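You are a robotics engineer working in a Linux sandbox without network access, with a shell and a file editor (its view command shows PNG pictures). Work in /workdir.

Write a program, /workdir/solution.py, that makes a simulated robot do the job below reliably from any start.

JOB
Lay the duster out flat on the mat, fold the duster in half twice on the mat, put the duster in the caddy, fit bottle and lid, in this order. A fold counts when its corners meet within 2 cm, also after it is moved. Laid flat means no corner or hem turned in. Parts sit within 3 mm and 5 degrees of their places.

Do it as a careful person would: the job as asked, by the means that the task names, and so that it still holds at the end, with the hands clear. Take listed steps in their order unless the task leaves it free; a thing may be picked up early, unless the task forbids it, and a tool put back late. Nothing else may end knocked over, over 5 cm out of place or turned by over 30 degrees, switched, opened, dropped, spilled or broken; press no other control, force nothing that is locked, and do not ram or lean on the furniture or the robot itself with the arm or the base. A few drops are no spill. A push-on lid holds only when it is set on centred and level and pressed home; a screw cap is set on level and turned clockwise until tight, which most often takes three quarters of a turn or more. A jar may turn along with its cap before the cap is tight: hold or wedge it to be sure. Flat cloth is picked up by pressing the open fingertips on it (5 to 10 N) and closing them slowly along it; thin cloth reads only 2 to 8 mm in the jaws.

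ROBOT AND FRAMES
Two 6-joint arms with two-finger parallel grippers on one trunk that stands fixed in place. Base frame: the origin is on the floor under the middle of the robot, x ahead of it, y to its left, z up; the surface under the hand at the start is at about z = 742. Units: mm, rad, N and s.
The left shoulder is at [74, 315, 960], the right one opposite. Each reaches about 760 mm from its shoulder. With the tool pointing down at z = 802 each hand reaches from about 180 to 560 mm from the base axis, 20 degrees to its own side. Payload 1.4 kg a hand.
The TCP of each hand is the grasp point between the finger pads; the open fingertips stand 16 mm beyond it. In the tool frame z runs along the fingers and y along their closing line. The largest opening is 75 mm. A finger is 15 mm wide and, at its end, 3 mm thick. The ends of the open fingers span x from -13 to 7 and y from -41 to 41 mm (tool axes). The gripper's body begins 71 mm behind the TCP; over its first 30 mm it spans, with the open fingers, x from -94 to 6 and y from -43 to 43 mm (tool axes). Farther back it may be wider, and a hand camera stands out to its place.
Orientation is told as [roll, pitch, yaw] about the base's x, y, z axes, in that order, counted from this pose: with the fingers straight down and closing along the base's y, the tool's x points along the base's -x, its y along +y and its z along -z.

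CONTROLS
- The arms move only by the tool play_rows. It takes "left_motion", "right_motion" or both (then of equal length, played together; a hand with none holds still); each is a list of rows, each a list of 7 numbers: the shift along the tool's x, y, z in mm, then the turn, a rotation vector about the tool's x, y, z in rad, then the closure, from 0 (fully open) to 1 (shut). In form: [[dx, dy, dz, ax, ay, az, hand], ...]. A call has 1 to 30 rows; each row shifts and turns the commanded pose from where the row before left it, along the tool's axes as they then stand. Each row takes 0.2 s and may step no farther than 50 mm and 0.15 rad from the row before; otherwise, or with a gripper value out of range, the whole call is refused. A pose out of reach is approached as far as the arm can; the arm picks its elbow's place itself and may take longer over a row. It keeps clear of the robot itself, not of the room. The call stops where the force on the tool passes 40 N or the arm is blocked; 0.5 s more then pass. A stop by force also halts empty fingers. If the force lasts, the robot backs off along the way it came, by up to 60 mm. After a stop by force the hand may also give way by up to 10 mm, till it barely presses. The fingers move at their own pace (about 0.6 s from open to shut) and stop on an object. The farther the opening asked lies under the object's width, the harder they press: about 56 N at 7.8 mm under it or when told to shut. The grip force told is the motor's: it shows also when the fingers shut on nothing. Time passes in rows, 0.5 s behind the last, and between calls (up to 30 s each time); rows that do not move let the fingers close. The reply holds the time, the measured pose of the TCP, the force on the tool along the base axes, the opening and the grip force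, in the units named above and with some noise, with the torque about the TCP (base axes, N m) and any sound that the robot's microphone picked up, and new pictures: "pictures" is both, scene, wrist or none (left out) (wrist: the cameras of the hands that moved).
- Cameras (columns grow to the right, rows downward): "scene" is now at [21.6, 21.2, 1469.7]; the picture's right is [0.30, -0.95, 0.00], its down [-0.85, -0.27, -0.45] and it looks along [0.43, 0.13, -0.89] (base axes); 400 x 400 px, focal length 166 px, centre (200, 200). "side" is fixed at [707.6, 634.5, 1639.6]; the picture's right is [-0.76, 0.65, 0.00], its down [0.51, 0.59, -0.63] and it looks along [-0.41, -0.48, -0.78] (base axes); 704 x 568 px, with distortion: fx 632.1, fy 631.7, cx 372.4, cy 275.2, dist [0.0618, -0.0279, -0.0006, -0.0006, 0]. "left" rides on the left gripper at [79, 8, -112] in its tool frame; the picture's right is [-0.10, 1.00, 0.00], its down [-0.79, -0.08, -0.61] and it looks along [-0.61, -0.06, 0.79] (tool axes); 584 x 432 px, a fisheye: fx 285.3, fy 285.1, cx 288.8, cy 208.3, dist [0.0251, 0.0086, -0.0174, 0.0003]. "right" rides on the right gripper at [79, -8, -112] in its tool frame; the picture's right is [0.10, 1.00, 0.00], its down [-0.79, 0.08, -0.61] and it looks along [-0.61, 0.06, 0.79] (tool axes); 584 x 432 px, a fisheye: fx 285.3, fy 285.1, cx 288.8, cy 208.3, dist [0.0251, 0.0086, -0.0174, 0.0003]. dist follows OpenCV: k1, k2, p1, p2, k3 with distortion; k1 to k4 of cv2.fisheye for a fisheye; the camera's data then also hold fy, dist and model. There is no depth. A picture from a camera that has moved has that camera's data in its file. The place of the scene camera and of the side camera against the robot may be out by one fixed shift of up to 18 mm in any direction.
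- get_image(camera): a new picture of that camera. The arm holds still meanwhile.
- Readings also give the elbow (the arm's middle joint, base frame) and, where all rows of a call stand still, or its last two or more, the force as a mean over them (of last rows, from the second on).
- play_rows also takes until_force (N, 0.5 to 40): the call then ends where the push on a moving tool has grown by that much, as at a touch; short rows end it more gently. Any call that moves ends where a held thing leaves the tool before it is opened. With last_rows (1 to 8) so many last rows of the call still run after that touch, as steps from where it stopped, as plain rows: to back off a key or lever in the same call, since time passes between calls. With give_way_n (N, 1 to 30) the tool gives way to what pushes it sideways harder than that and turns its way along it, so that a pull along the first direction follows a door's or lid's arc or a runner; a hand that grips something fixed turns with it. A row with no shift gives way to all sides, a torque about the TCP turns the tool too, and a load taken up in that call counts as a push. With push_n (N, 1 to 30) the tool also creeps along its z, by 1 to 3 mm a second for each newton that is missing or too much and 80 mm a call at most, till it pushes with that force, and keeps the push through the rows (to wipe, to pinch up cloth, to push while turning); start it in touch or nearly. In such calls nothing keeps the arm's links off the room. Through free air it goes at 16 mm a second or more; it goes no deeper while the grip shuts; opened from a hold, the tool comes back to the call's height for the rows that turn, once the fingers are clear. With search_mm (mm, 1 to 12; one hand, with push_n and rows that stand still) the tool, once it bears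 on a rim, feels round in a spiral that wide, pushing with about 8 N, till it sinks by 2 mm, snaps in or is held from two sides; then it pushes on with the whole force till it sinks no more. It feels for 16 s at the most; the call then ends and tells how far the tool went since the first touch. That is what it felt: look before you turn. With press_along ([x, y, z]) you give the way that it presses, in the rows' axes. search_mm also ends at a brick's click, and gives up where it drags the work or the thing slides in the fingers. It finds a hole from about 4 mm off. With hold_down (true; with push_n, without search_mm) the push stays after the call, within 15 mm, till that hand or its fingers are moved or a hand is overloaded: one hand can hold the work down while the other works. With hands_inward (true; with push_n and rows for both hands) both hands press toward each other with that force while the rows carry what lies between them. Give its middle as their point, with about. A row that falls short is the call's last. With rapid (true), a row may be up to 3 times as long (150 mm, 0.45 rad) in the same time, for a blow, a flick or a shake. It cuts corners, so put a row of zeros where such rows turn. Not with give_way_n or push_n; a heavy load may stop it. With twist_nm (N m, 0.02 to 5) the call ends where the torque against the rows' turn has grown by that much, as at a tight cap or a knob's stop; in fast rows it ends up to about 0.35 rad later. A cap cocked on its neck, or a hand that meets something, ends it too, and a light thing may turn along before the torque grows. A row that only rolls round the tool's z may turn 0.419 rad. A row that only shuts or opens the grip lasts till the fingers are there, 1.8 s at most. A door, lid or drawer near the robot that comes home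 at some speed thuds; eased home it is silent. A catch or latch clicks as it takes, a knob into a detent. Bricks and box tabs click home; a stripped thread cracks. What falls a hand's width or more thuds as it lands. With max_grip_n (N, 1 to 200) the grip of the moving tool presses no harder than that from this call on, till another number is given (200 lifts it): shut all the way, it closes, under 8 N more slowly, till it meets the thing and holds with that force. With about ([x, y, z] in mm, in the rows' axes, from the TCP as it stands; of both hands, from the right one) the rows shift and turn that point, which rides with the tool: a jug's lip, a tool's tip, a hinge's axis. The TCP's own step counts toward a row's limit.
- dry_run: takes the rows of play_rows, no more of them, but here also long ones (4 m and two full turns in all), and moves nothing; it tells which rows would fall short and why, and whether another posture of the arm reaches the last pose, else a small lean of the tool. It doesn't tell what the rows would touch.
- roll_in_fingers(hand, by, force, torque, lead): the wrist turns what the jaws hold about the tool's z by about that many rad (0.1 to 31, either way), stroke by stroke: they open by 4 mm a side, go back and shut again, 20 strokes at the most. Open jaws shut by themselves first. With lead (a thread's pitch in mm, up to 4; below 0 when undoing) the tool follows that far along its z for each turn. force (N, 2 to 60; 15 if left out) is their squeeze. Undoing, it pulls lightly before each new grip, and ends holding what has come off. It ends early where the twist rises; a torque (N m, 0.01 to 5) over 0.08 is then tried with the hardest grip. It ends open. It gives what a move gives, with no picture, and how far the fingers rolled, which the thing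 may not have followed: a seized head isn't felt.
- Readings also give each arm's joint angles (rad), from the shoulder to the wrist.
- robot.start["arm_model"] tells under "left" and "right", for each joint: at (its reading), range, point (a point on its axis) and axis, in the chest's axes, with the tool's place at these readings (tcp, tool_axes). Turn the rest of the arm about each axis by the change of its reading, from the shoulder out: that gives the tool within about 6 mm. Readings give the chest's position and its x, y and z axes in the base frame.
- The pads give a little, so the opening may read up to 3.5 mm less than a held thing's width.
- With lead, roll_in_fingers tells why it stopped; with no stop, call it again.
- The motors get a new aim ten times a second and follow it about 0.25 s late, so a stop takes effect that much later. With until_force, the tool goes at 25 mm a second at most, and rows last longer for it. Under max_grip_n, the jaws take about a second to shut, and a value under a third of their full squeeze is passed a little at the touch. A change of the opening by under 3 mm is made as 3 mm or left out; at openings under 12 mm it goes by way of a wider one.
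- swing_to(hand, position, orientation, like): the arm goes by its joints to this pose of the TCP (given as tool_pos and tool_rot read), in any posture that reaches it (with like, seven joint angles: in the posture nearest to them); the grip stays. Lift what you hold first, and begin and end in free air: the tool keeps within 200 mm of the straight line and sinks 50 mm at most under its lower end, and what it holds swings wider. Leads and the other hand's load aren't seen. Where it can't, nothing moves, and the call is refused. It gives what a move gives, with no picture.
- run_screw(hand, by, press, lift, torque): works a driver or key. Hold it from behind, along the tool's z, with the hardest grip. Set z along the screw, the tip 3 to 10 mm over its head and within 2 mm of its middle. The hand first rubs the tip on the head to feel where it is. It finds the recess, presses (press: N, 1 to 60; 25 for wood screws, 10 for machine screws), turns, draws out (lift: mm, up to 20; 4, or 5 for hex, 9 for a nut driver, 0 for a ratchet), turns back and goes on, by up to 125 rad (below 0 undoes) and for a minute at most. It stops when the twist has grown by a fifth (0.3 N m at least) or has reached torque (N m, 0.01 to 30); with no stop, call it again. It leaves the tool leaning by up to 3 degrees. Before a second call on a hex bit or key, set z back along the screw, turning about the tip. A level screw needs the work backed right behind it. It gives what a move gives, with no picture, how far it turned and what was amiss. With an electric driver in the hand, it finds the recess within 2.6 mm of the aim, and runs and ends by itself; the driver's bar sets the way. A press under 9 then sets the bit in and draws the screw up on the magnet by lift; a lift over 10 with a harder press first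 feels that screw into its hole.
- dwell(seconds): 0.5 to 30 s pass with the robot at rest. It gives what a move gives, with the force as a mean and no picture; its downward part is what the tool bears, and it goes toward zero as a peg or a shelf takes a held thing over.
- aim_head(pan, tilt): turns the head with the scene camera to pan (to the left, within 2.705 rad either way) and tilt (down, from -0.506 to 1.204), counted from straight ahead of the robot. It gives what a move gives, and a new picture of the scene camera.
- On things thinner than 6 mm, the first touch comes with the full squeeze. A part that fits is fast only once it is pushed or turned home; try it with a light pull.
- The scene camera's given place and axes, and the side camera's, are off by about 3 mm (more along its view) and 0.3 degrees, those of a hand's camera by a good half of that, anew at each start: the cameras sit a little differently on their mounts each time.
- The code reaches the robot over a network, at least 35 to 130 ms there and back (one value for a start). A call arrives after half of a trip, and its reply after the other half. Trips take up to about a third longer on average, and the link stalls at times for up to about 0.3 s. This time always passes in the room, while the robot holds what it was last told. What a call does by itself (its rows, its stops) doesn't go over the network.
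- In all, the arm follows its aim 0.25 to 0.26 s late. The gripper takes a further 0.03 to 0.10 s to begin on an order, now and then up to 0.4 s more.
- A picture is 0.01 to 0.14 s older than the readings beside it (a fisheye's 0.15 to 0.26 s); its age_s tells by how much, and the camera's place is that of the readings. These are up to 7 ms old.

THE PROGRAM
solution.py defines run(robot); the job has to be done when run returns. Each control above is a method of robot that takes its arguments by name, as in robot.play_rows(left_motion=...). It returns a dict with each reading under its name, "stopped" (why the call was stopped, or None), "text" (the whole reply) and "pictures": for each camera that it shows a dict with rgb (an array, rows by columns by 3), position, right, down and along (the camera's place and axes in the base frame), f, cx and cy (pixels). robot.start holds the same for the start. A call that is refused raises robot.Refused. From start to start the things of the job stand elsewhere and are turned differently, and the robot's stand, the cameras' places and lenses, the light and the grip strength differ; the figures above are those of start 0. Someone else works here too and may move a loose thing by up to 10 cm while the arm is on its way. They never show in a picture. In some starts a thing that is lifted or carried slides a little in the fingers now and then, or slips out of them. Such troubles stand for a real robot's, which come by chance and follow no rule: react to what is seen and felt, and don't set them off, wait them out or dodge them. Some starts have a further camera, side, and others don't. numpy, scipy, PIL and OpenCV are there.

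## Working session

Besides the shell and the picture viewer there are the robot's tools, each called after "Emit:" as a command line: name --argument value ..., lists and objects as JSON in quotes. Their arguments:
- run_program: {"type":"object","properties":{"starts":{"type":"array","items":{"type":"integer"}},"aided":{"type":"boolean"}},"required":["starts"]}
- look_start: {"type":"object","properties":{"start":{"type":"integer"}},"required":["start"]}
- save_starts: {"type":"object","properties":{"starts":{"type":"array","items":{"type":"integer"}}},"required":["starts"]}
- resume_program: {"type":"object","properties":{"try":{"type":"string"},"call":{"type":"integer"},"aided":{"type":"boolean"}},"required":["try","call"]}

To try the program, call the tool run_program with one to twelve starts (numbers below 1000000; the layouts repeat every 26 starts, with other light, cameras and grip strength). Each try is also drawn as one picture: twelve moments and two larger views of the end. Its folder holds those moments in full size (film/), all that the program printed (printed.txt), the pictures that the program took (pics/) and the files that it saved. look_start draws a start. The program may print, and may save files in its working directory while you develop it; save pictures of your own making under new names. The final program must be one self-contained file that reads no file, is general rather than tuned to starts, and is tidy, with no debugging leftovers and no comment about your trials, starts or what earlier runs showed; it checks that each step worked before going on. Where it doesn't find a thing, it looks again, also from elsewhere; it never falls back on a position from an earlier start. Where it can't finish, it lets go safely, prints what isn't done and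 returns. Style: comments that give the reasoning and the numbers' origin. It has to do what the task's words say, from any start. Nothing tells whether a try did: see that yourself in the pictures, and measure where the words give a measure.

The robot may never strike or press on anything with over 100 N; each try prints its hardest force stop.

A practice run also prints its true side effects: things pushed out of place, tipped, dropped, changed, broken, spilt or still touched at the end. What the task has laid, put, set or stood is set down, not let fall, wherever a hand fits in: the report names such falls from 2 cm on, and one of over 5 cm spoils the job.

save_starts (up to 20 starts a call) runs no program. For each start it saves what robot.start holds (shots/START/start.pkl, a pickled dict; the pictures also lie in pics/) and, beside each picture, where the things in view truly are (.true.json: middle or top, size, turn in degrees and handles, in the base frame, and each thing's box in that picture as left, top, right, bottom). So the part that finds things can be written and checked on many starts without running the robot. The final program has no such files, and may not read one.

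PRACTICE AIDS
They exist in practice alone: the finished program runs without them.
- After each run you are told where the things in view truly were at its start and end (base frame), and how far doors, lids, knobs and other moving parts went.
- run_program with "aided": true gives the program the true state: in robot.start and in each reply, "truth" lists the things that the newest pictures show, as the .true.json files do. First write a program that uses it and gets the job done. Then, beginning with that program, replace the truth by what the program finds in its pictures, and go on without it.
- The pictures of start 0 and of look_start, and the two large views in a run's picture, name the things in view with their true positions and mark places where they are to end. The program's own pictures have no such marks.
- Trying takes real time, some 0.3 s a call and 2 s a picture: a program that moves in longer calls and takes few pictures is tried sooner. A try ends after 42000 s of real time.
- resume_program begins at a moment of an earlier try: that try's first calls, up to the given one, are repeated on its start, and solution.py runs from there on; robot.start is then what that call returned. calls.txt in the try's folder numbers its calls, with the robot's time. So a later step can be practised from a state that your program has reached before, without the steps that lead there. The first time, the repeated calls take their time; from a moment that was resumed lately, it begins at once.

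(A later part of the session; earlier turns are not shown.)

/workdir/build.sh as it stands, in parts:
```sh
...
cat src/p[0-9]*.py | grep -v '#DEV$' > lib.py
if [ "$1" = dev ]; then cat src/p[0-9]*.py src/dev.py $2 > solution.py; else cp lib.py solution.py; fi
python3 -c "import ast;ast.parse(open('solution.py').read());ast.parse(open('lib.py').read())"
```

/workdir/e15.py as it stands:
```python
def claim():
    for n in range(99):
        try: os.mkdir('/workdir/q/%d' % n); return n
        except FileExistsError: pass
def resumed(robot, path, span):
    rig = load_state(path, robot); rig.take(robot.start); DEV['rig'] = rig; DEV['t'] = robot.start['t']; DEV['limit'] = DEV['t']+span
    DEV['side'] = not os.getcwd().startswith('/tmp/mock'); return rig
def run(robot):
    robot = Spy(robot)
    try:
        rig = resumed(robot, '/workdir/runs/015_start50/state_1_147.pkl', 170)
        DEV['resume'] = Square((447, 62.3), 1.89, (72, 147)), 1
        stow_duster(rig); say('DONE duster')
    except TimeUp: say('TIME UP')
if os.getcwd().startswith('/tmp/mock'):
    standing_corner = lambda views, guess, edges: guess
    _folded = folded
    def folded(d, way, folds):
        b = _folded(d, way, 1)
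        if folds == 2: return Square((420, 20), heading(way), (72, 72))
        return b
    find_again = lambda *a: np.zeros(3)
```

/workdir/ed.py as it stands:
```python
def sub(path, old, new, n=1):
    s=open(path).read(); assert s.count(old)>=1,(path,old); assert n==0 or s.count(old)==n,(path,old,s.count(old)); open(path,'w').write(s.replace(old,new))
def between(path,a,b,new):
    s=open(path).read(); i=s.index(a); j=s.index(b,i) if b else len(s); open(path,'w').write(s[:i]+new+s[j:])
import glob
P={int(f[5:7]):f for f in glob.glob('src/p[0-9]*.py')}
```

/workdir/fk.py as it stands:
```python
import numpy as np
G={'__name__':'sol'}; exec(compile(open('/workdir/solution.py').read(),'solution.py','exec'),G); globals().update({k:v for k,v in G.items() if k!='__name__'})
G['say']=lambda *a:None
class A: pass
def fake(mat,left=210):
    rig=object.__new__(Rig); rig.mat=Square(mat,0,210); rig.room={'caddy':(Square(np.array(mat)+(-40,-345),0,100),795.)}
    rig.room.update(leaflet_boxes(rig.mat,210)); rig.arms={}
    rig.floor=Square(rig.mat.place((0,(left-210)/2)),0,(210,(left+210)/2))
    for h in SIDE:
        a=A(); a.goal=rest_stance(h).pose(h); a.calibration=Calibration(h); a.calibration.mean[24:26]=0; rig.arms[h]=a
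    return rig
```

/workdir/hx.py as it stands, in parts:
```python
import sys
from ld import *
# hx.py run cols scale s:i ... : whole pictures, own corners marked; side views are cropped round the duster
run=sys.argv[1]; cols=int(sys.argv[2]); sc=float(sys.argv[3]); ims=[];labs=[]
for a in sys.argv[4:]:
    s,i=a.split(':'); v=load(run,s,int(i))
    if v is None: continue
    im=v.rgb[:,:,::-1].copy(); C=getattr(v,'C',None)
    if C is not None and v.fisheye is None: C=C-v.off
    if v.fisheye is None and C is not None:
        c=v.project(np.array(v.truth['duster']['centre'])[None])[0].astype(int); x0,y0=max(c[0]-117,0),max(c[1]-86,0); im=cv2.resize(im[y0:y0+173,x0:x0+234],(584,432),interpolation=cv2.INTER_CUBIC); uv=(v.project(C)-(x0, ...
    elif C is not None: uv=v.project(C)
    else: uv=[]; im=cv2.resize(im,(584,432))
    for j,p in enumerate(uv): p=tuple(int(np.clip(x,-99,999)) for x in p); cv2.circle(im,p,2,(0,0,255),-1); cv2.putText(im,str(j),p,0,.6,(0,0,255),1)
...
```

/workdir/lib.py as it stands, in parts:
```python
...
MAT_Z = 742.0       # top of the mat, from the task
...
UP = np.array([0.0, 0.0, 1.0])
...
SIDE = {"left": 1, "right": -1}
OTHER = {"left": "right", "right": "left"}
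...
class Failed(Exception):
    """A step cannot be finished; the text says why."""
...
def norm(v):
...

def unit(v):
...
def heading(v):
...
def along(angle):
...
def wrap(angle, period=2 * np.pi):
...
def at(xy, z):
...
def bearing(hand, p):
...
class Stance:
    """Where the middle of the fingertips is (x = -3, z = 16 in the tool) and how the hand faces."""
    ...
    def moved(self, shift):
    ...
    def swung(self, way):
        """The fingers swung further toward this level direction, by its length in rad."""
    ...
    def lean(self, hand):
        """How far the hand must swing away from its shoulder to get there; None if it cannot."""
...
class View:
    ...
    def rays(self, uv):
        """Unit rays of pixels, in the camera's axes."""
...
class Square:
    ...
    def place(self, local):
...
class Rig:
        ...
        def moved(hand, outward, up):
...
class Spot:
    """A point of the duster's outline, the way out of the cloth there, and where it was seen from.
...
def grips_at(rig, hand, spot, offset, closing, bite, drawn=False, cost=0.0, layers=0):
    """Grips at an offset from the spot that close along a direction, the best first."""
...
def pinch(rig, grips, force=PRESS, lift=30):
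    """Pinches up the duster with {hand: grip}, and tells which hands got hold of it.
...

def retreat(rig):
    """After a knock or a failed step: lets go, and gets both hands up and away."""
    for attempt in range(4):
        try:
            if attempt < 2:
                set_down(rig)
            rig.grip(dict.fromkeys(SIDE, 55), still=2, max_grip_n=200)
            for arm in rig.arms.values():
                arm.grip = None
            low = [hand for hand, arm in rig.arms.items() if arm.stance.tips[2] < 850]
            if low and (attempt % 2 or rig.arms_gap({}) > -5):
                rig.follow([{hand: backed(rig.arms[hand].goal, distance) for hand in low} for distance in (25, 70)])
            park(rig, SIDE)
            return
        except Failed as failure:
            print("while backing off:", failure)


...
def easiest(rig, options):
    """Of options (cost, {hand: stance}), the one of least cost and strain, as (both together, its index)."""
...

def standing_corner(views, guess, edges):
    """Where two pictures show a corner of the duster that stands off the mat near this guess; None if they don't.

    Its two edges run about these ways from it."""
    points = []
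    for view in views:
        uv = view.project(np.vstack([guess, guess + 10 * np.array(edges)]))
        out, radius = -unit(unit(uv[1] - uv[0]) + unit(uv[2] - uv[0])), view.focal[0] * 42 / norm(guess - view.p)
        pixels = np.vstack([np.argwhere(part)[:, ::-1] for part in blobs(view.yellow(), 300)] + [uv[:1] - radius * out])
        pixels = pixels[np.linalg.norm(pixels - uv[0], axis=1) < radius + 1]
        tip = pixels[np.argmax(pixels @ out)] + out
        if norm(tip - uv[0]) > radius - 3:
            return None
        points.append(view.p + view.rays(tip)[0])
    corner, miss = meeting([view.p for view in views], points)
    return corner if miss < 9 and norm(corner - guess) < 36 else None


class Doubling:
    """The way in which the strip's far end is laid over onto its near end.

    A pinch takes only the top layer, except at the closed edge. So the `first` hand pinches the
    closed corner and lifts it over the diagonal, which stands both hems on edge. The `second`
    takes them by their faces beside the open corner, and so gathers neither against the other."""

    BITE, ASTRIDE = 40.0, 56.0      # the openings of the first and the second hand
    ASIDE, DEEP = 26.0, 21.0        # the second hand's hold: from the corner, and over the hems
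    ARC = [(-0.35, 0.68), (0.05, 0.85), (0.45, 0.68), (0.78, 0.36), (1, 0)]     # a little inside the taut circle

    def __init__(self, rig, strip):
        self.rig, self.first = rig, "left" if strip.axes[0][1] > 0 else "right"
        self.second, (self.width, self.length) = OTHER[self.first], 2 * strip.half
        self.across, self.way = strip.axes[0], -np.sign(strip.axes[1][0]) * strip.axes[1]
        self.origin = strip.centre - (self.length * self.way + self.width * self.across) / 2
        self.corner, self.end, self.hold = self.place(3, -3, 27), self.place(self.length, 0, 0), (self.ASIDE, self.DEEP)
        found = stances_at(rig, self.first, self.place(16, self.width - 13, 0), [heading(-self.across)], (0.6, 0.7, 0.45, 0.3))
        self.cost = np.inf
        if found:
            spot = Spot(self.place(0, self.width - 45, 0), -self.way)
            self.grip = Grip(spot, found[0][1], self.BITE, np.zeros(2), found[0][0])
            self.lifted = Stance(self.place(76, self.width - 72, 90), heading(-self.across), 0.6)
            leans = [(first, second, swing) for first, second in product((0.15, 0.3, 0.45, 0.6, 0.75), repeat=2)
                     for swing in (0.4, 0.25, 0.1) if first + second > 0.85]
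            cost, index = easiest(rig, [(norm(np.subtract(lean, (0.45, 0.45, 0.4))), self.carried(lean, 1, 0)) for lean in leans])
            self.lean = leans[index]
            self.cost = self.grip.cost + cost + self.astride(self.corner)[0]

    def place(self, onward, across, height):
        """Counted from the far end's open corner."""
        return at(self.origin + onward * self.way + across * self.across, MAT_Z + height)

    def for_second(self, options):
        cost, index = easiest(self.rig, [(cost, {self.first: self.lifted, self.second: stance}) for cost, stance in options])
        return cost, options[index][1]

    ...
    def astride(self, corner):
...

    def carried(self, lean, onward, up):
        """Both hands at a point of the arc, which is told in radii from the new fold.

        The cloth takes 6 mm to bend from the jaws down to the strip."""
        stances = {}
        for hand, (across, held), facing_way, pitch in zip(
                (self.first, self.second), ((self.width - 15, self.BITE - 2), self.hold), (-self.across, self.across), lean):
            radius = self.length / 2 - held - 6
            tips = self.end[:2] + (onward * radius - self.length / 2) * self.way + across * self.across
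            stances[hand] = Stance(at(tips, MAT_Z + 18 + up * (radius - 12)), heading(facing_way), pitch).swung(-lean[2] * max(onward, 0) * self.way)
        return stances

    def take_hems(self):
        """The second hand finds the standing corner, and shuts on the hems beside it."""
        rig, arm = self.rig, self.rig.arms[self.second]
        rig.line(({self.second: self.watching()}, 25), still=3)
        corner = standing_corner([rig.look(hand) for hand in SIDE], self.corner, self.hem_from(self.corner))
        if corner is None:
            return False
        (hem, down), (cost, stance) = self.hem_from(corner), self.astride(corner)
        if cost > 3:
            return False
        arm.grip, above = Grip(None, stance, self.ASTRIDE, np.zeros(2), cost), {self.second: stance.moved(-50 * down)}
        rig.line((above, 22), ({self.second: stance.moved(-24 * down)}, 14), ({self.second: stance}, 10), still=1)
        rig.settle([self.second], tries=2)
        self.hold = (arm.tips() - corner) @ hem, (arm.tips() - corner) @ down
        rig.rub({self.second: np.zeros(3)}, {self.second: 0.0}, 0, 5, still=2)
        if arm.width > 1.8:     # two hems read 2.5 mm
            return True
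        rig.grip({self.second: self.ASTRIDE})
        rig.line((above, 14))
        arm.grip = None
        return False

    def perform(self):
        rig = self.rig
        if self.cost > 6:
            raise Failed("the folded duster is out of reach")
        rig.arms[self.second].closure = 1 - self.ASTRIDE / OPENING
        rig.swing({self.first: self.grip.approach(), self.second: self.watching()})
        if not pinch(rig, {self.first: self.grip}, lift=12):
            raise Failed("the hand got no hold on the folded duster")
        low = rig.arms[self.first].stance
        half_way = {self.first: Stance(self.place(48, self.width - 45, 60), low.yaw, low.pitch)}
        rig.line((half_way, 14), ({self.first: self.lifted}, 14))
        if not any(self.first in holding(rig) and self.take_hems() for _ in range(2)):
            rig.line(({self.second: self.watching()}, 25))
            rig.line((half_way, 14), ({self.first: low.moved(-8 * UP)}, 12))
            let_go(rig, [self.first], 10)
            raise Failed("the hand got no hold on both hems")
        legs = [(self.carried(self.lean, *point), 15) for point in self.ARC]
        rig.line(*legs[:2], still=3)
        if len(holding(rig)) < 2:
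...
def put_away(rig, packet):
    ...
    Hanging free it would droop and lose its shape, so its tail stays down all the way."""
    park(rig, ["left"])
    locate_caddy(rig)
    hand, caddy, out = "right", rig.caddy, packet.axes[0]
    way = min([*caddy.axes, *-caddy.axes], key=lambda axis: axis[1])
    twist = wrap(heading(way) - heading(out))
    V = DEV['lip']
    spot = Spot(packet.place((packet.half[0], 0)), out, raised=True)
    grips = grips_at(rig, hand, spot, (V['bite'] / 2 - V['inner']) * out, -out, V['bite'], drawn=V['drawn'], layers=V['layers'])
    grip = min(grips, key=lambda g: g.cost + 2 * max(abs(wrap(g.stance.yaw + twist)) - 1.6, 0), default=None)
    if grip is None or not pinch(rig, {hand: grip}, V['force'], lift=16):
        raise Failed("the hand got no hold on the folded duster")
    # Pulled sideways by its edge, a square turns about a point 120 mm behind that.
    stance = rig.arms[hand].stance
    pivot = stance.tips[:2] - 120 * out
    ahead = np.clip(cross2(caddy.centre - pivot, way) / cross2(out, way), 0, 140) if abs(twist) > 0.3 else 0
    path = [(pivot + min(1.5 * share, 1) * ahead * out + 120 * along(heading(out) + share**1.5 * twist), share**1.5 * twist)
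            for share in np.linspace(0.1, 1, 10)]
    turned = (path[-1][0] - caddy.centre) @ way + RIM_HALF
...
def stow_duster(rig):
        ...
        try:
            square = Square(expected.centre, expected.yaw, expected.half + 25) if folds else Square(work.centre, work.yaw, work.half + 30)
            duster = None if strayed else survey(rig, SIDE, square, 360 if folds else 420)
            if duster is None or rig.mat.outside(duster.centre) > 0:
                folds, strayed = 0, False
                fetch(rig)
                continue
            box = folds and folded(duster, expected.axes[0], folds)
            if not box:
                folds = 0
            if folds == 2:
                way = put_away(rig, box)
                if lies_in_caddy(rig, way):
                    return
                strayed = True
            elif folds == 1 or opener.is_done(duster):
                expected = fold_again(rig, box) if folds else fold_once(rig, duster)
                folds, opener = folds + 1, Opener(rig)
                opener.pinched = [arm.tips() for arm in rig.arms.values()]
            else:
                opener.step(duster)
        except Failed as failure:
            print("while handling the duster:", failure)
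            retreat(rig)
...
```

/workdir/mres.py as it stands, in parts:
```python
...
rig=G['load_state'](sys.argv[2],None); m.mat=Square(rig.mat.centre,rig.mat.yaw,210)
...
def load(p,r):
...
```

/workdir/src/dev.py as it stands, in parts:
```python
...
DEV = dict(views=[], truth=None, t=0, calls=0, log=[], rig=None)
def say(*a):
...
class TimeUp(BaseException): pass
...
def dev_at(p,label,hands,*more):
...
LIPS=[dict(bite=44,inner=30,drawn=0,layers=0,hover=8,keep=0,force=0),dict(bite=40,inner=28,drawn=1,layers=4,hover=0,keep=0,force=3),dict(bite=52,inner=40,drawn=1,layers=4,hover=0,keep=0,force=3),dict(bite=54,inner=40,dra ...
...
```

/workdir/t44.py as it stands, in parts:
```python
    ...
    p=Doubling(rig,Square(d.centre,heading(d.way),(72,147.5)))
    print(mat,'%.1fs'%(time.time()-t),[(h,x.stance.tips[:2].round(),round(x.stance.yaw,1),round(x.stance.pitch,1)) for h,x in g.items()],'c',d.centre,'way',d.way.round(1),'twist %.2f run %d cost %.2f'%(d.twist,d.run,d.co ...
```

```bash
cd /workdir; python3 - <<'E'
from ed import *
f=P[9]
sub(f,"points.append(view.p + view.rays(tip)[0])","points.append(view.p + view.rot @ view.rays(tip)[0])")
between(f,"class Doubling:","    def place(self, onward",'''class Doubling:
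    """The way in which the strip's far end is laid over onto its near end.

    A pinch takes only the top layer. So the `first` hand takes the roll of the closed edge, from which
    both layers hang alike, and lifts it over the diagonal. That stands both hems on edge, and the
    `second` hand takes them by their faces beside the open corner."""

    ASTRIDE = 56.0                  # the second hand's opening
    ASIDE, DEEP = 26.0, 21.0        # its hold: from the corner, and over the hems
    ARC = [(-0.35, 0.68), (0.05, 0.85), (0.45, 0.68), (0.78, 0.36), (1, 0)]     # a little inside the taut circle

    def __init__(self, rig, strip):
        self.rig, self.first = rig, "left" if strip.axes[0][1] > 0 else "right"
        self.second, (self.width, self.length) = OTHER[self.first], 2 * strip.half
        self.across, self.way = strip.axes[0], -np.sign(strip.axes[1][0]) * strip.axes[1]
        self.origin = strip.centre - (self.length * self.way + self.width * self.across) / 2
        self.corner, self.end, self.hold = self.place(3, -3, 27), self.place(self.length, 0, 0), (self.ASIDE, self.DEEP)
        grips = roll_grips(rig, self.first, Spot(self.place(17, self.width, 0), self.across), DEV['lip1'])
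        self.grip, self.cost = next((grip for grip in grips if along(grip.stance.yaw) @ self.way < 0), None), np.inf
        if self.grip:
            self.lifted = Stance(self.place(74, self.width - 72, 90), heading(-self.across - self.way), 0.6)
            leans = [(first, second, swing) for first, second in product((0.15, 0.3, 0.45, 0.6, 0.75), repeat=2)
                     for swing in (0.4, 0.25, 0.1) if first + second > 0.85]
            cost, index = easiest(rig, [(norm(np.subtract(lean, (0.45, 0.45, 0.4))), self.carried(lean, 1, 0)) for lean in leans])
            self.lean = leans[index]
            short = abs(wrap(self.carried(self.lean, 1, 0)[self.first].yaw - heading(self.way)))
            self.cost = self.grip.cost + cost + self.astride(self.corner)[0] + short / 2

''')
between(f,"    def carried(self, lean","    def take_hems",'''    def carried(self, lean, onward, up):
        """Both hands at a point of the arc, which is told in radii from the new fold.

        The roll in the first hand's jaws ends up pointing the other way, so that hand makes half a
        turn, as far as it can. The hems take 6 mm to bend from the second one's down to the strip."""
        stances = {}
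        for hand, (across, held), inward in zip((self.first, self.second), ((self.width - 17, 17), np.add(self.hold, (0, 6))),
                                                (-lean[0] * self.across, lean[1] * self.across)):
            radius = self.length / 2 - held
            tips = self.end[:2] + (onward * radius - self.length / 2) * self.way + across * self.across
            yaw = wrap(heading(inward) - bearing(hand, tips)) - (hand == self.first) * SIDE[hand] * onward * np.pi / 2
            stance = Stance(at(tips, MAT_Z + 18 + up * (radius - 12)), bearing(hand, tips) + np.clip(yaw, -1.85, 1.85))
            stances[hand] = stance.swung(inward - (hand == self.second) * lean[2] * max(onward, 0) * self.way)
        return stances

''')
sub(f,'''        if not pinch(rig, {self.first: self.grip}, lift=12):
            raise Failed("the hand got no hold on the folded duster")
        low = rig.arms[self.first].stance
        half_way = {self.first: Stance(self.place(48, self.width - 45, 60), low.yaw, low.pitch)}
''','''        if not pinch(rig, {self.first: self.grip}, DEV['lip1']['force'], lift=12):
            raise Failed("the hand got no hold on the folded duster")
        dev_at(self, 'held', [self.first]) #DEV
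        low = rig.arms[self.first].stance
        half_way = {self.first: Stance(self.place(45, self.width - 48, 58), heading(-self.across - 2 * self.way), 0.45)}
''')
sub(f,'''def standing_corner(''','''def roll_grips(rig, hand, spot, V):
    """Grips across the roll of a fold."""
    grips = grips_at(rig, hand, spot, (V['bite'] / 2 - V['inner']) * spot.out, -spot.out, V['bite'], drawn=V['drawn'], layers=V['layers'])
    for grip in grips: grip.stance = grip.stance.moved(V['hover'] * UP); grip.step *= V['keep'] #DEV
    return grips


def standing_corner(''')
between(f,"    grips = grips_at(rig, hand, spot, (V['bite'] / 2 - V['inner']) * out","    if grip is None or not","""    grip = min(roll_grips(rig, hand, spot, V), key=lambda g: g.cost + 2 * max(abs(wrap(g.stance.yaw + twist)) - 1.6, 0), default=None)
""")
open('src/dev.py','a').write('''
LIP1=[dict(bite=38,inner=25,drawn=1,layers=2,hover=0,keep=0,force=3),dict(bite=32,inner=18,drawn=1,layers=2,hover=0,keep=0,force=3),dict(bite=40,inner=26,drawn=0,layers=0,hover=4,keep=0,force=0),dict(bite=44,inner=32,drawn=1,layers=2,hover=1,keep=0,force=0)]
DEV['lip1']=LIP1[0]
''')
sub('e15.py',"        DEV['resume'] =","        n = claim(); DEV['lip1'] = LIP1[n % 4]; DEV['lip'] = LIPS[n % 4]; say('VARIANT', n, DEV['lip1'], DEV['lip']); DEV['once'] = 1\n        DEV['resume'] =")
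sub(f,"            retreat(rig)\n    raise","            if DEV.get('once'): raise TimeUp() #DEV\n            retreat(rig)\n    raise")
sub(f,"                strayed = True\n","                if DEV.get('once'): raise TimeUp() #DEV\n                strayed = True\n")
sub(f,"            if not box:\n","            if not box and DEV.get('once'): raise TimeUp() #DEV\n            if not box:\n")
E
sed -i "s/'grip %.2f'/'yawoff %.2f'%wrap(p.carried(p.lean,1,0)[p.first].yaw-heading(p.way)),p.first,'grip %.2f'/" t44.py
./build.sh dev e15.py; python3 t44.py; python3 mres.py 24 /workdir/runs/015_start50/state_1_147.pkl 447 62.3 1.89 2>&1 | head -14
cat > t46.py <<'E'
from ld import *
from fk import *
import ld
for a,b in ((3,4),(12,13),(21,22)):
    vs=[load('026',50,a),load('026',50,b)]; C=vs[0].C
    way=np.array([-.95,-.311]); ac=np.array([-.311,.95]); o=np.array([609.9,39.8]); pl=lambda s,l,z: at(o+s*way+l*ac,742+z)
    g=pl(3,-3,27); hem=unit(pl(76,72,96)-g)
    print(standing_corner(vs,g,(hem,unit(hem[2]*hem-UP))),C[[0,3]])
E
python3 t46.py
```

```text
(380, -50) 5.1s [('left', array([410., 122.]), -1.6, -0.0), ('right', array([ 410., -142.]), -1.4, -0.0)] c [415.   0.] way [0.4 0.9] twist 1.12 run 160 cost 1.26 | dbl 1.29 (0.45, 0.45, 0.1) yawoff 1.11 left grip 0.40 astride 0.00 watch 0.00
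(380, 150) 2.5s [('left', array([410., 242.]), 1.6, -0.0), ('right', array([410., -23.]), 1.6, -0.0)] c [417.  94.] way [ 0.6 -0.8] twist -0.97 run 160 cost 1.04 | dbl 1.87 (0.45, 0.45, 0.1) yawoff -1.12 right grip 0.64 astride 0.01 watch 0.01
(450, 50) 9.9s [('left', array([410., 142.]), 1.4, -0.0), ('right', array([ 410., -122.]), 1.6, -0.0)] c [455. 110.] way [-0.4  0.9] twist -1.12 run 240 cost 0.84 | dbl 1.24 (0.45, 0.45, 0.4) yawoff 0.18 left grip 0.08 astride 1.07 watch 0.24
(530, -50) 4.3s [('left', array([490., 122.]), -1.6, -0.0), ('right', array([ 490., -142.]), -1.4, -0.0)] c [493. -50.] way [-0.6 -0.8] twist 0.97 run 220 cost 1.28 | dbl 1.48 (0.45, 0.45, 0.4) yawoff 0.00 right grip 0.16 astride 1.32 watch 0.39
(530, 150) 2.1s [('left', array([490., 242.]), 1.6, -0.0), ('right', array([490., -18.]), 1.6, 0.2)] c [493. 110.] way [-0.6  0.8] twist -0.97 run 170 cost 1.43 | dbl 1.69 (0.45, 0.45, 0.4) yawoff 0.05 left grip 0.16 astride 1.45 watch 0.36
(480, 100) 4.4s [('left', array([440., 192.]), 1.5, -0.0), ('right', array([440., -72.]), 1.6, -0.0)] c [445. 110.] way [-0.4  0.9] twist -1.12 run 240 cost 0.77 | dbl 1.10 (0.45, 0.45, 0.4) yawoff 0.16 left grip 0.00 astride 1.02 watch 0.21
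(420, 0) 10.6s [('left', array([410., 132.]), -1.6, -0.0), ('right', array([ 410., -132.]), -1.4, -0.0)] c [455.  69.] way [0.4 0.9] twist 1.12 run 240 cost 0.78 | dbl 1.24 (0.45, 0.45, 0.4) yawoff 1.35 left grip 0.40 astride 0.08 watch 0.00
[0 0s] VARIANT 2 {'bite': 40, 'inner': 26, 'drawn': 0, 'layers': 0, 'hover': 4, 'keep': 0, 'force': 0} {'bite': 52, 'inner': 40, 'drawn': 1, 'layers': 4, 'hover': 0, 'keep': 0, 'force': 3}
[3 2s] FOLD size [142.7 292.5] at [446.9  62.3] yaw 1.89 stray -0.77 0.81 spread 0.48 gaps [294.   0. 294.   0. 294. 294.] top 814.00 open 0.19
[3 2s] STATE 1_3
[3 2s] doubling left cost 1.09 lean (0.45, 0.45, 0.4) pitch 0.20 origin [608.2  40.4] way [-95.  -31.4]
[4 6s] AT before moving [0, 3] [[0, -1, 2], [0, -1, 2]] static [[294, -1, 2], [294, -1, 2]] A [[35, 140, 76]] B [[36, -36, 56]] w 0.00 56.00
[10 12s] PINCH left Spot [547.3 170.6 744. ] q 0.00 angle 0.00 own 0 144.30 bite 40 draw 0.00 cost 0.16 yaw 18 pitch 0.20 shift [0. 0. 0.] err [ -6.1   0.8 -10.7] F [0. 0. 0.]
[12 15s] lifted [4.6]
[13 15s] AT held moving [0, 3] [[0, -1, 2], [0, -1, 2]] static [[294, -1, 2], [294, -1, 2]] A [[8, 133, 32]] B [[36, -36, 56]] w 4.60 56.00
[17 20s] AT lifted moving [0, 3] [[0, -1, 2], [0, -1, 2]] static [[294, -1, 2], [294, -1, 2]] A [[77, 68, 95]] B [[36, -36, 56]] w 4.60 56.00 [[3, -3, 27]]
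[21 27s] AT astride moving [0, 3] [[0, -1, 2], [0, -1, 2]] static [[294, -1, 2], [294, -1, 2]] A [[77, 68, 95]] B [[31, 22, 10]] w 4.60 56.00 [21.6 34.7]
[24 33s] AT top moving [0, 3] [[120, 4, 97], [120, 4, 97]] static [[294, -1, 2], [294, -1, 2]] A [[156, 124, 121]] B [[152, 22, 102]] w 4.60 4.60 1 [[292, 1, 2]]
[28 40s] AT laid moving [0, 3] [[232, 2, 4], [232, 2, 4]] static [[294, -1, 2], [294, -1, 2]] A [[279, 132, 11]] B [[258, 20, 9]] w 4.60 4.60
[36 52s] FOLD size [292.5 142.5] at [447.   62.4] yaw 0.32 stray -0.86 0.82 spread 0.48 gaps [294.   0. 294.   0. 294. 294.] top 814.00 open 0.19
[36 52s] STATE 2_36
None [[611.45961279  40.92115036 755.        ]
 [601.45961279  40.92115036 781.        ]]
[614.76549144  49.70676246 752.16352192] [[615.45961279  48.92115036 752.        ]
 [588.45961279  20.92115036 787.        ]]
None [[609.45961279  67.92115036 745.        ]
 [593.45961279  36.92115036 792.        ]]
```

```bash
cd /workdir; rm -rf q; mkdir q
```

```text
(no output)
```

Emit:
resume_program --try "015_start50" --call 147 --aided true

```text
start 50: the program ran to its end; ended at 347 s after 27 calls; force stops 0; side effects: none; picture: runs/027_start50/film.png
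truly, at the start (base frame, mm): duster middle [447.0, 56.0, 769.0], its own corners [[445.0, 64.0, 746.0], [468.0, -24.0, 743.0], [445.0, 114.0, 778.0], [463.0, 168.0, 743.0]], 19% lying open; mat top [480.0, 50.0, 742.0], turned -90.0 degrees; caddy top [440.0, -295.0, 744.0], turned -90.0 degrees; polish bottle middle [493.0, 309.0, 792.0], turned 132.0 degrees; caddy lid middle [482.0, 474.0, 760.0], turned 161.0 degrees; caddy middle [464.0, -295.0, 767.0], turned -90.0 degrees
truly, at the end (base frame, mm): duster middle [451.0, 62.0, 745.0], its own corners [[613.0, 48.0, 743.0], [330.0, -46.0, 743.0], [329.0, -47.0, 747.0], [612.0, 44.0, 746.0]], 49% lying open; mat top [480.0, 50.0, 742.0], turned -90.0 degrees; caddy top [440.0, -295.0, 744.0], turned -90.0 degrees; polish bottle middle [493.0, 309.0, 792.0], turned 132.0 degrees; caddy lid middle [482.0, 474.0, 760.0], turned 161.0 degrees; leaflet middle [861.0, 45.0, 873.0], turned -90.0 degrees; caddy middle [464.0, -295.0, 767.0], turned -90.0 degrees
while handling the duster: the hand got no hold on both hems
```

Emit:
resume_program --try "015_start50" --call 147 --aided true

```text
start 50: the program ran to its end; ended at 333 s after 14 calls; force stops 0; side effects: none; picture: runs/028_start50/film.png
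truly, at the start (base frame, mm): duster middle [447.0, 56.0, 769.0], its own corners [[445.0, 64.0, 746.0], [468.0, -24.0, 743.0], [445.0, 114.0, 778.0], [463.0, 168.0, 743.0]], 19% lying open; mat top [480.0, 50.0, 742.0], turned -90.0 degrees; caddy top [440.0, -295.0, 744.0], turned -90.0 degrees; polish bottle middle [493.0, 309.0, 792.0], turned 132.0 degrees; caddy lid middle [482.0, 474.0, 760.0], turned 161.0 degrees; caddy middle [464.0, -295.0, 767.0], turned -90.0 degrees
truly, at the end (base frame, mm): duster middle [449.0, 61.0, 744.0], its own corners [[613.0, 45.0, 744.0], [330.0, -50.0, 743.0], [329.0, -52.0, 747.0], [611.0, 45.0, 747.0]], 52% lying open; mat top [480.0, 50.0, 742.0], turned -90.0 degrees; caddy top [440.0, -295.0, 744.0], turned -90.0 degrees; polish bottle middle [493.0, 309.0, 792.0], turned 132.0 degrees; caddy lid middle [482.0, 474.0, 760.0], turned 161.0 degrees; leaflet middle [861.0, 45.0, 873.0], turned -90.0 degrees; caddy middle [464.0, -295.0, 767.0], turned -90.0 degrees
while handling the duster: the hand got no hold on the folded duster
```

Emit:
resume_program --try "015_start50" --call 147 --aided true

```text
start 50: the program ran to its end; ended at 347 s after 27 calls; force stops 0; side effects: none; picture: runs/029_start50/film.png
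truly, at the start (base frame, mm): duster middle [447.0, 56.0, 769.0], its own corners [[445.0, 64.0, 746.0], [468.0, -24.0, 743.0], [445.0, 114.0, 778.0], [463.0, 168.0, 743.0]], 19% lying open; mat top [480.0, 50.0, 742.0], turned -90.0 degrees; caddy top [440.0, -295.0, 744.0], turned -90.0 degrees; polish bottle middle [493.0, 309.0, 792.0], turned 132.0 degrees; caddy lid middle [482.0, 474.0, 760.0], turned 161.0 degrees; caddy middle [464.0, -295.0, 767.0], turned -90.0 degrees
truly, at the end (base frame, mm): duster middle [452.0, 68.0, 745.0], its own corners [[615.0, 50.0, 745.0], [332.0, -46.0, 743.0], [339.0, -46.0, 746.0], [612.0, 69.0, 748.0]], 50% lying open; mat top [480.0, 50.0, 742.0], turned -90.0 degrees; caddy top [440.0, -295.0, 744.0], turned -90.0 degrees; polish bottle middle [493.0, 309.0, 792.0], turned 132.0 degrees; caddy lid middle [482.0, 474.0, 760.0], turned 161.0 degrees; leaflet middle [861.0, 45.0, 873.0], turned -90.0 degrees; caddy middle [464.0, -295.0, 767.0], turned -90.0 degrees
while handling the duster: the hand got no hold on both hems
```

```bash
cd /workdir; for r in 027 028 029; do echo == $r; grep -v 'tips \[\|view\|STATE' runs/${r}_start50/dev.txt | cut -c1-200; done
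```

```text
== 027
[0 312s] VARIANT 0 {'bite': 38, 'inner': 25, 'drawn': 1, 'layers': 2, 'hover': 0, 'keep': 0, 'force': 3} {'bite': 44, 'inner': 30, 'drawn': 0, 'layers': 0, 'hover': 8, 'keep': 0, 'force': 0}
[3 316s] FOLD size [144.9 295.1] at [447.1  62.7] yaw 1.89 stray -3.13 2.01 spread 0.50 gaps [296.6   4.9 297.9   3.3 299.2 295.4] top 750.00 open 0.52
[3 316s] doubling left cost 1.09 lean (0.45, 0.45, 0.4) pitch 0.20 origin [609.9  39.8] way [-95.  -31.1]
[4 321s] AT before moving [0, 3] [[-2, 2, 2], [-1, 1, 5]] static [[294, 2, 1], [297, 1, 5]] A [[38, 138, 77]] B [[44, -39, 53]] w 0.00 56.30
[10 328s] PINCH left Spot [548.7 172.2 744. ] q 0.00 angle 0.00 own 0 146.55 bite 38 draw -19.00 cost 0.16 yaw 18 pitch 0.20 shift [-0.6  1.9  0. ] err [-1.3 -1.2  2.8] F [-1.9  0.8  5. ]
[12 331s] lifted [1.4]
[13 331s]   tips left [564.2 150.4 758.8] w 1.40
[13 331s] AT held moving [0, 3] [[-5, 1, 2], [-4, 3, 6]] static [[293, 6, 1], [294, 5, 5]] A [[9, 119, 17]] B [[45, -38, 51]] w 1.40 56.30
[18 336s] AT lifted moving [0, 3] [[0, 23, 1], [4, 10, 26]] static [[293, 6, 1], [294, 5, 5]] A [[78, 74, 82]] B [[45, -38, 51]] w 1.40 56.30 None
[22 338s] AT lifted moving [0, 3] [[0, 23, 1], [5, 10, 28]] static [[293, 6, 1], [294, 5, 5]] A [[78, 74, 82]] B [[46, -38, 50]] w 1.40 56.30 None
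[27 347s] FAILED the hand got no hold on both hems
[27 347s] TIME UP
== 028
[0 312s] VARIANT 1 {'bite': 32, 'inner': 18, 'drawn': 1, 'layers': 2, 'hover': 0, 'keep': 0, 'force': 3} {'bite': 40, 'inner': 28, 'drawn': 1, 'layers': 4, 'hover': 0, 'keep': 0, 'force': 3}
[3 316s] FOLD size [144.9 295.2] at [447.2  62.7] yaw 1.89 stray -3.28 1.87 spread 0.50 gaps [296.6   4.9 297.9   3.3 299.2 295.4] top 750.00 open 0.52
[3 316s] doubling left cost 1.09 lean (0.45, 0.45, 0.4) pitch 0.20 origin [609.9  39.7] way [-95.1 -31.1]
[4 321s] AT before moving [0, 3] [[-2, 2, 2], [-1, 1, 5]] static [[295, 2, 1], [297, 0, 5]] A [[37, 142, 76]] B [[46, -40, 49]] w 0.00 56.30
[10 327s] PINCH left Spot [548.8 172.2 744. ] q 0.00 angle 0.00 own 0 146.53 bite 32 draw -16.00 cost 0.16 yaw 18 pitch 0.20 shift [-0.6  1.9  0. ] err [-0.1 -1.9  2.8] F [ 3.6 -1.5  6.2]
[12 331s] STOPPED stopped in row 3 (left hand): the held thing left the tool; the commanded pose is now the measured one | 
[12 331s] SHORT [] gap 71.52 [[0.239, 1.05, 1.089, 0.739, 1.561, 0.58], [0.435, 1.24, 0.612, 0.883, 1.245, -0.556]]
[13 332s] lifted [0.0]
[14 333s] FAILED the hand got no hold on the folded duster
[14 333s] TIME UP
== 029
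[0 312s] VARIANT 2 {'bite': 40, 'inner': 26, 'drawn': 0, 'layers': 0, 'hover': 4, 'keep': 0, 'force': 0} {'bite': 52, 'inner': 40, 'drawn': 1, 'layers': 4, 'hover': 0, 'keep': 0, 'force': 3}
[3 316s] FOLD size [145.  295.1] at [447.1  62.7] yaw 1.89 stray -3.20 1.99 spread 0.50 gaps [296.6   4.9 297.9   3.3 299.2 295.4] top 750.00 open 0.52
[3 316s] doubling left cost 1.09 lean (0.45, 0.45, 0.4) pitch 0.20 origin [609.9  39.7] way [-95.  -31.1]
[4 321s] AT before moving [0, 3] [[-2, 2, 2], [-1, 1, 5]] static [[294, 2, 1], [297, 1, 5]] A [[38, 136, 80]] B [[47, -39, 49]] w 0.00 56.30
[10 328s] PINCH left Spot [548.7 172.2 744. ] q 0.00 angle 0.00 own 0 146.58 bite 40 draw 0.00 cost 0.16 yaw 18 pitch 0.20 shift [-0.6  1.9  0. ] err [-1.3 -1.1  2.3] F [-2.4  1.2  2.3]
[12 331s] lifted [1.8]
[13 331s]   tips left [555.4 168.6 758. ] w 1.80
[13 331s] AT held moving [0, 3] [[-4, 3, 4], [-10, 28, 8]] static [[292, 2, 1], [286, 1, 4]] A [[12, 140, 16]] B [[47, -39, 49]] w 1.80 56.30
[18 336s] AT lifted moving [0, 3] [[-4, 5, 1], [-2, 32, 19]] static [[293, 2, 1], [286, 1, 4]] A [[77, 76, 83]] B [[47, -39, 49]] w 1.80 56.30 None
[22 338s] AT lifted moving [0, 3] [[-4, 5, 1], [-1, 33, 20]] static [[293, 2, 1], [286, 1, 4]] A [[77, 76, 83]] B [[47, -39, 49]] w 1.80 56.30 None
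[27 347s] FAILED the hand got no hold on both hems
[27 347s] TIME UP
```

```bash
cd /workdir; grep view runs/027_start50/dev.txt | cut -c1-60 | head -8; python3 - <<'E'
import subprocess,cv2,numpy as np
ims=[]
for r in ('027','029'):
    subprocess.run(f'python3 hx.py {r} 3 0.85 50:3 50:4 50:5',shell=True); ims.append(cv2.imread('v/a.png'))
cv2.imwrite('v/a.png',np.vstack(ims))
E
```

```text
[2 316s] view 0 look_at left 252 [-0.   0.7  0.4 -0.  -0.1  
[3 316s] view 1 look_at right 254 [-0.4  0.7 -0.  -0.1 -0.  
[6 323s] view 2 pinch left 0 [0. 0. 0. 0. 0. 0.] [[612, 42, 
[13 331s] view 3 near left 0 [0. 0. 0. 0. 0. 0.] [[615, 42, 
[16 336s] view 4 take_hems left 262 [ 0.4  0.3 -0.6  0.  -0.
[17 336s] view 5 take_hems right 190 [-0.7  0.  -0.3  0.  -0
[18 336s] view 6 lifted_side   [[603, 62, 743], [330, -46, 7
[20 338s] view 7 take_hems left 265 [ 0.   0.4 -0.2 -0.  -0.
```

View /workdir/v/a.png

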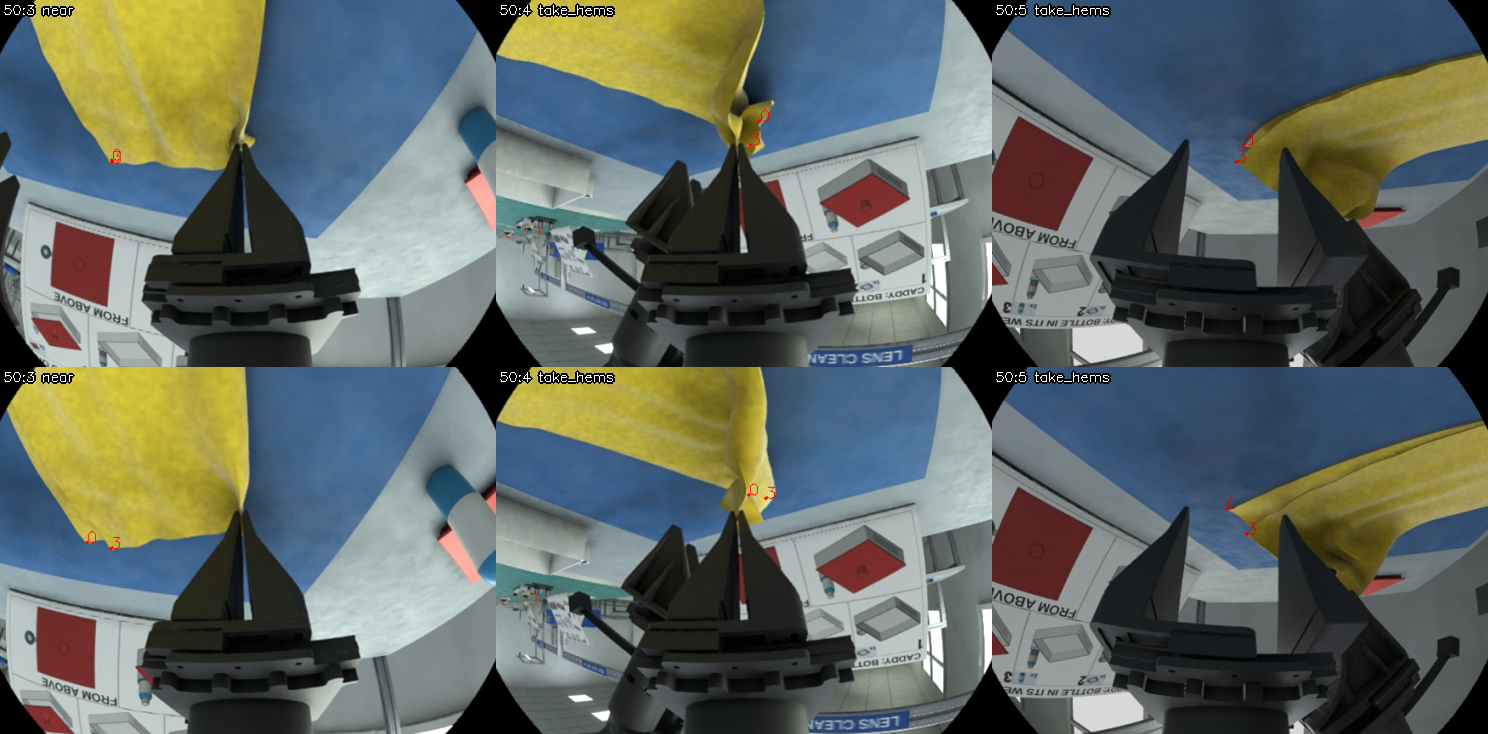

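```bash
cd /workdir; grep -n 'ROUND\|drape\|plan' runs/015_start50/dev.txt | head -12 | cut -c1-200; for s in 51 52 53 54 55 56 57 58 59 60 61; do echo $s $(grep -B12 -m1 'drape' runs/015_start$s/dev.txt | grep ROUND | tail -1 | cut -c1-100); done
```

```text
10:[19 43s] ROUND 0 spread 0.18 true 0.19 top 814.00 gaps [ 91.  144.2  66.8 105.6  59.4 192.1] unseen 0 [0.41, 0.19, 0.15, 0.13]
31:[77 170s] ROUND 1 spread 0.88 true 0.90 top 771.00 gaps [288.7 259.  293.2 269.  403.9 381.5] unseen 0 [1.0, 0.86, 0.71, 0.38]
36:[87 189s] ROUND 2 spread 0.94 true 0.94 top 759.00 gaps [297.2 278.1 291.1 282.3 418.  394. ] unseen 0 [1.0, 0.9, 0.82, 0.49]
41:[97 208s] ROUND 3 spread 0.96 true 0.97 top 755.00 gaps [293.  294.  293.6 281.  419.3 401.8] unseen 0 [1.0, 1.0, 0.77, 0.7]
53:[116 249s] ROUND 4 spread 0.92 true 0.93 top 757.00 gaps [297.2 291.2 293.4 264.5 417.  393.2] unseen 0 [1.0, 0.94, 0.76, 0.68]
58:[126 269s] ROUND 5 spread 1.00 true 1.00 top 748.00 gaps [296.  297.  297.  296.  420.  418.6] unseen 0 [1.0, 1.0, 1.0, 0.74]
65:[135 288s] drape [444.7  70.1] twist -1.26 way [-31.7  94.8] run 240 width 264.85 cost 0.92
66:[137 291s] view 28 draped_side   [[477, 166, 767], [474, -128, 771], [479, -130, 770], [482, 165, 767]] 0.08
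120:[208 405s] drape [459.   66.8] twist 0.00 way [-46.8  88.4] run 240 width 265.61 cost 0.77
121:[210 408s] view 45 draped_side   [[594, 161, 787], [331, 45, 743], [316, 26, 805], [569, 140, 796]] 0.12
149:[245 464s] ROUND 6 spread 0.52 true 0.54 top 762.00 gaps [281.5  67.3 281.7  35.4 310.  257.6] unseen 0 [0.8, 0.65, 0.39, 0.27]
161:[265 509s] ROUND 7 spread 0.60 true 0.64 top 768.00 gaps [290.  116.8 266.1  96.  318.4 274.1] unseen 0 [1.0, 0.61, 0.37, 0.16]
51 [107 233s] ROUND 5 spread 0.98 true 0.99 top 749.00 gaps [285.2 294.6 296.2 296.1 415.3 413.4] unsee
52 [164 368s] ROUND 9 spread 0.97 true 0.97 top 759.00 gaps [279.5 278.1 273.1 295.4 410.9 384.9] unsee
53 [145 316s] ROUND 7 spread 0.99 true 0.99 top 758.00 gaps [288.7 288.9 295.6 290.8 417.1 405.7] unsee
54 [116 252s] ROUND 6 spread 0.97 true 0.98 top 754.00 gaps [290.4 289.9 296.6 295.6 416.7 412.2] unsee
55 [148 316s] ROUND 6 spread 0.98 true 0.99 top 751.00 gaps [291. 295. 283.1 296.1 410.8 413.1] unsee
56 [289 629s] ROUND 14 spread 0.96 true 0.97 top 760.00 gaps [291.1 283. 291. 291. 408. 409.4] unse
57 [170 372s] ROUND 7 spread 0.99 true 1.00 top 750.00 gaps [291. 295. 294.1 292. 413.7 415.1] unsee
58 [291 654s] ROUND 11 spread 0.97 true 0.96 top 754.00 gaps [286.6 290.8 295. 277.3 409.4 403.4] unse
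59 [143 310s] ROUND 8 spread 0.98 true 0.99 top 756.00 gaps [284.6 297.1 293.7 296.1 415.1 413.3] unsee
60 [133 294s] ROUND 5 spread 0.99 true 0.99 top 762.00 gaps [284.9 295.5 294.4 283.5 403.5 415.1] unsee
61 [151 316s] ROUND 7 spread 0.99 true 0.98 top 749.00 gaps [291. 295. 294. 294. 419.3 410.8] unsee
```

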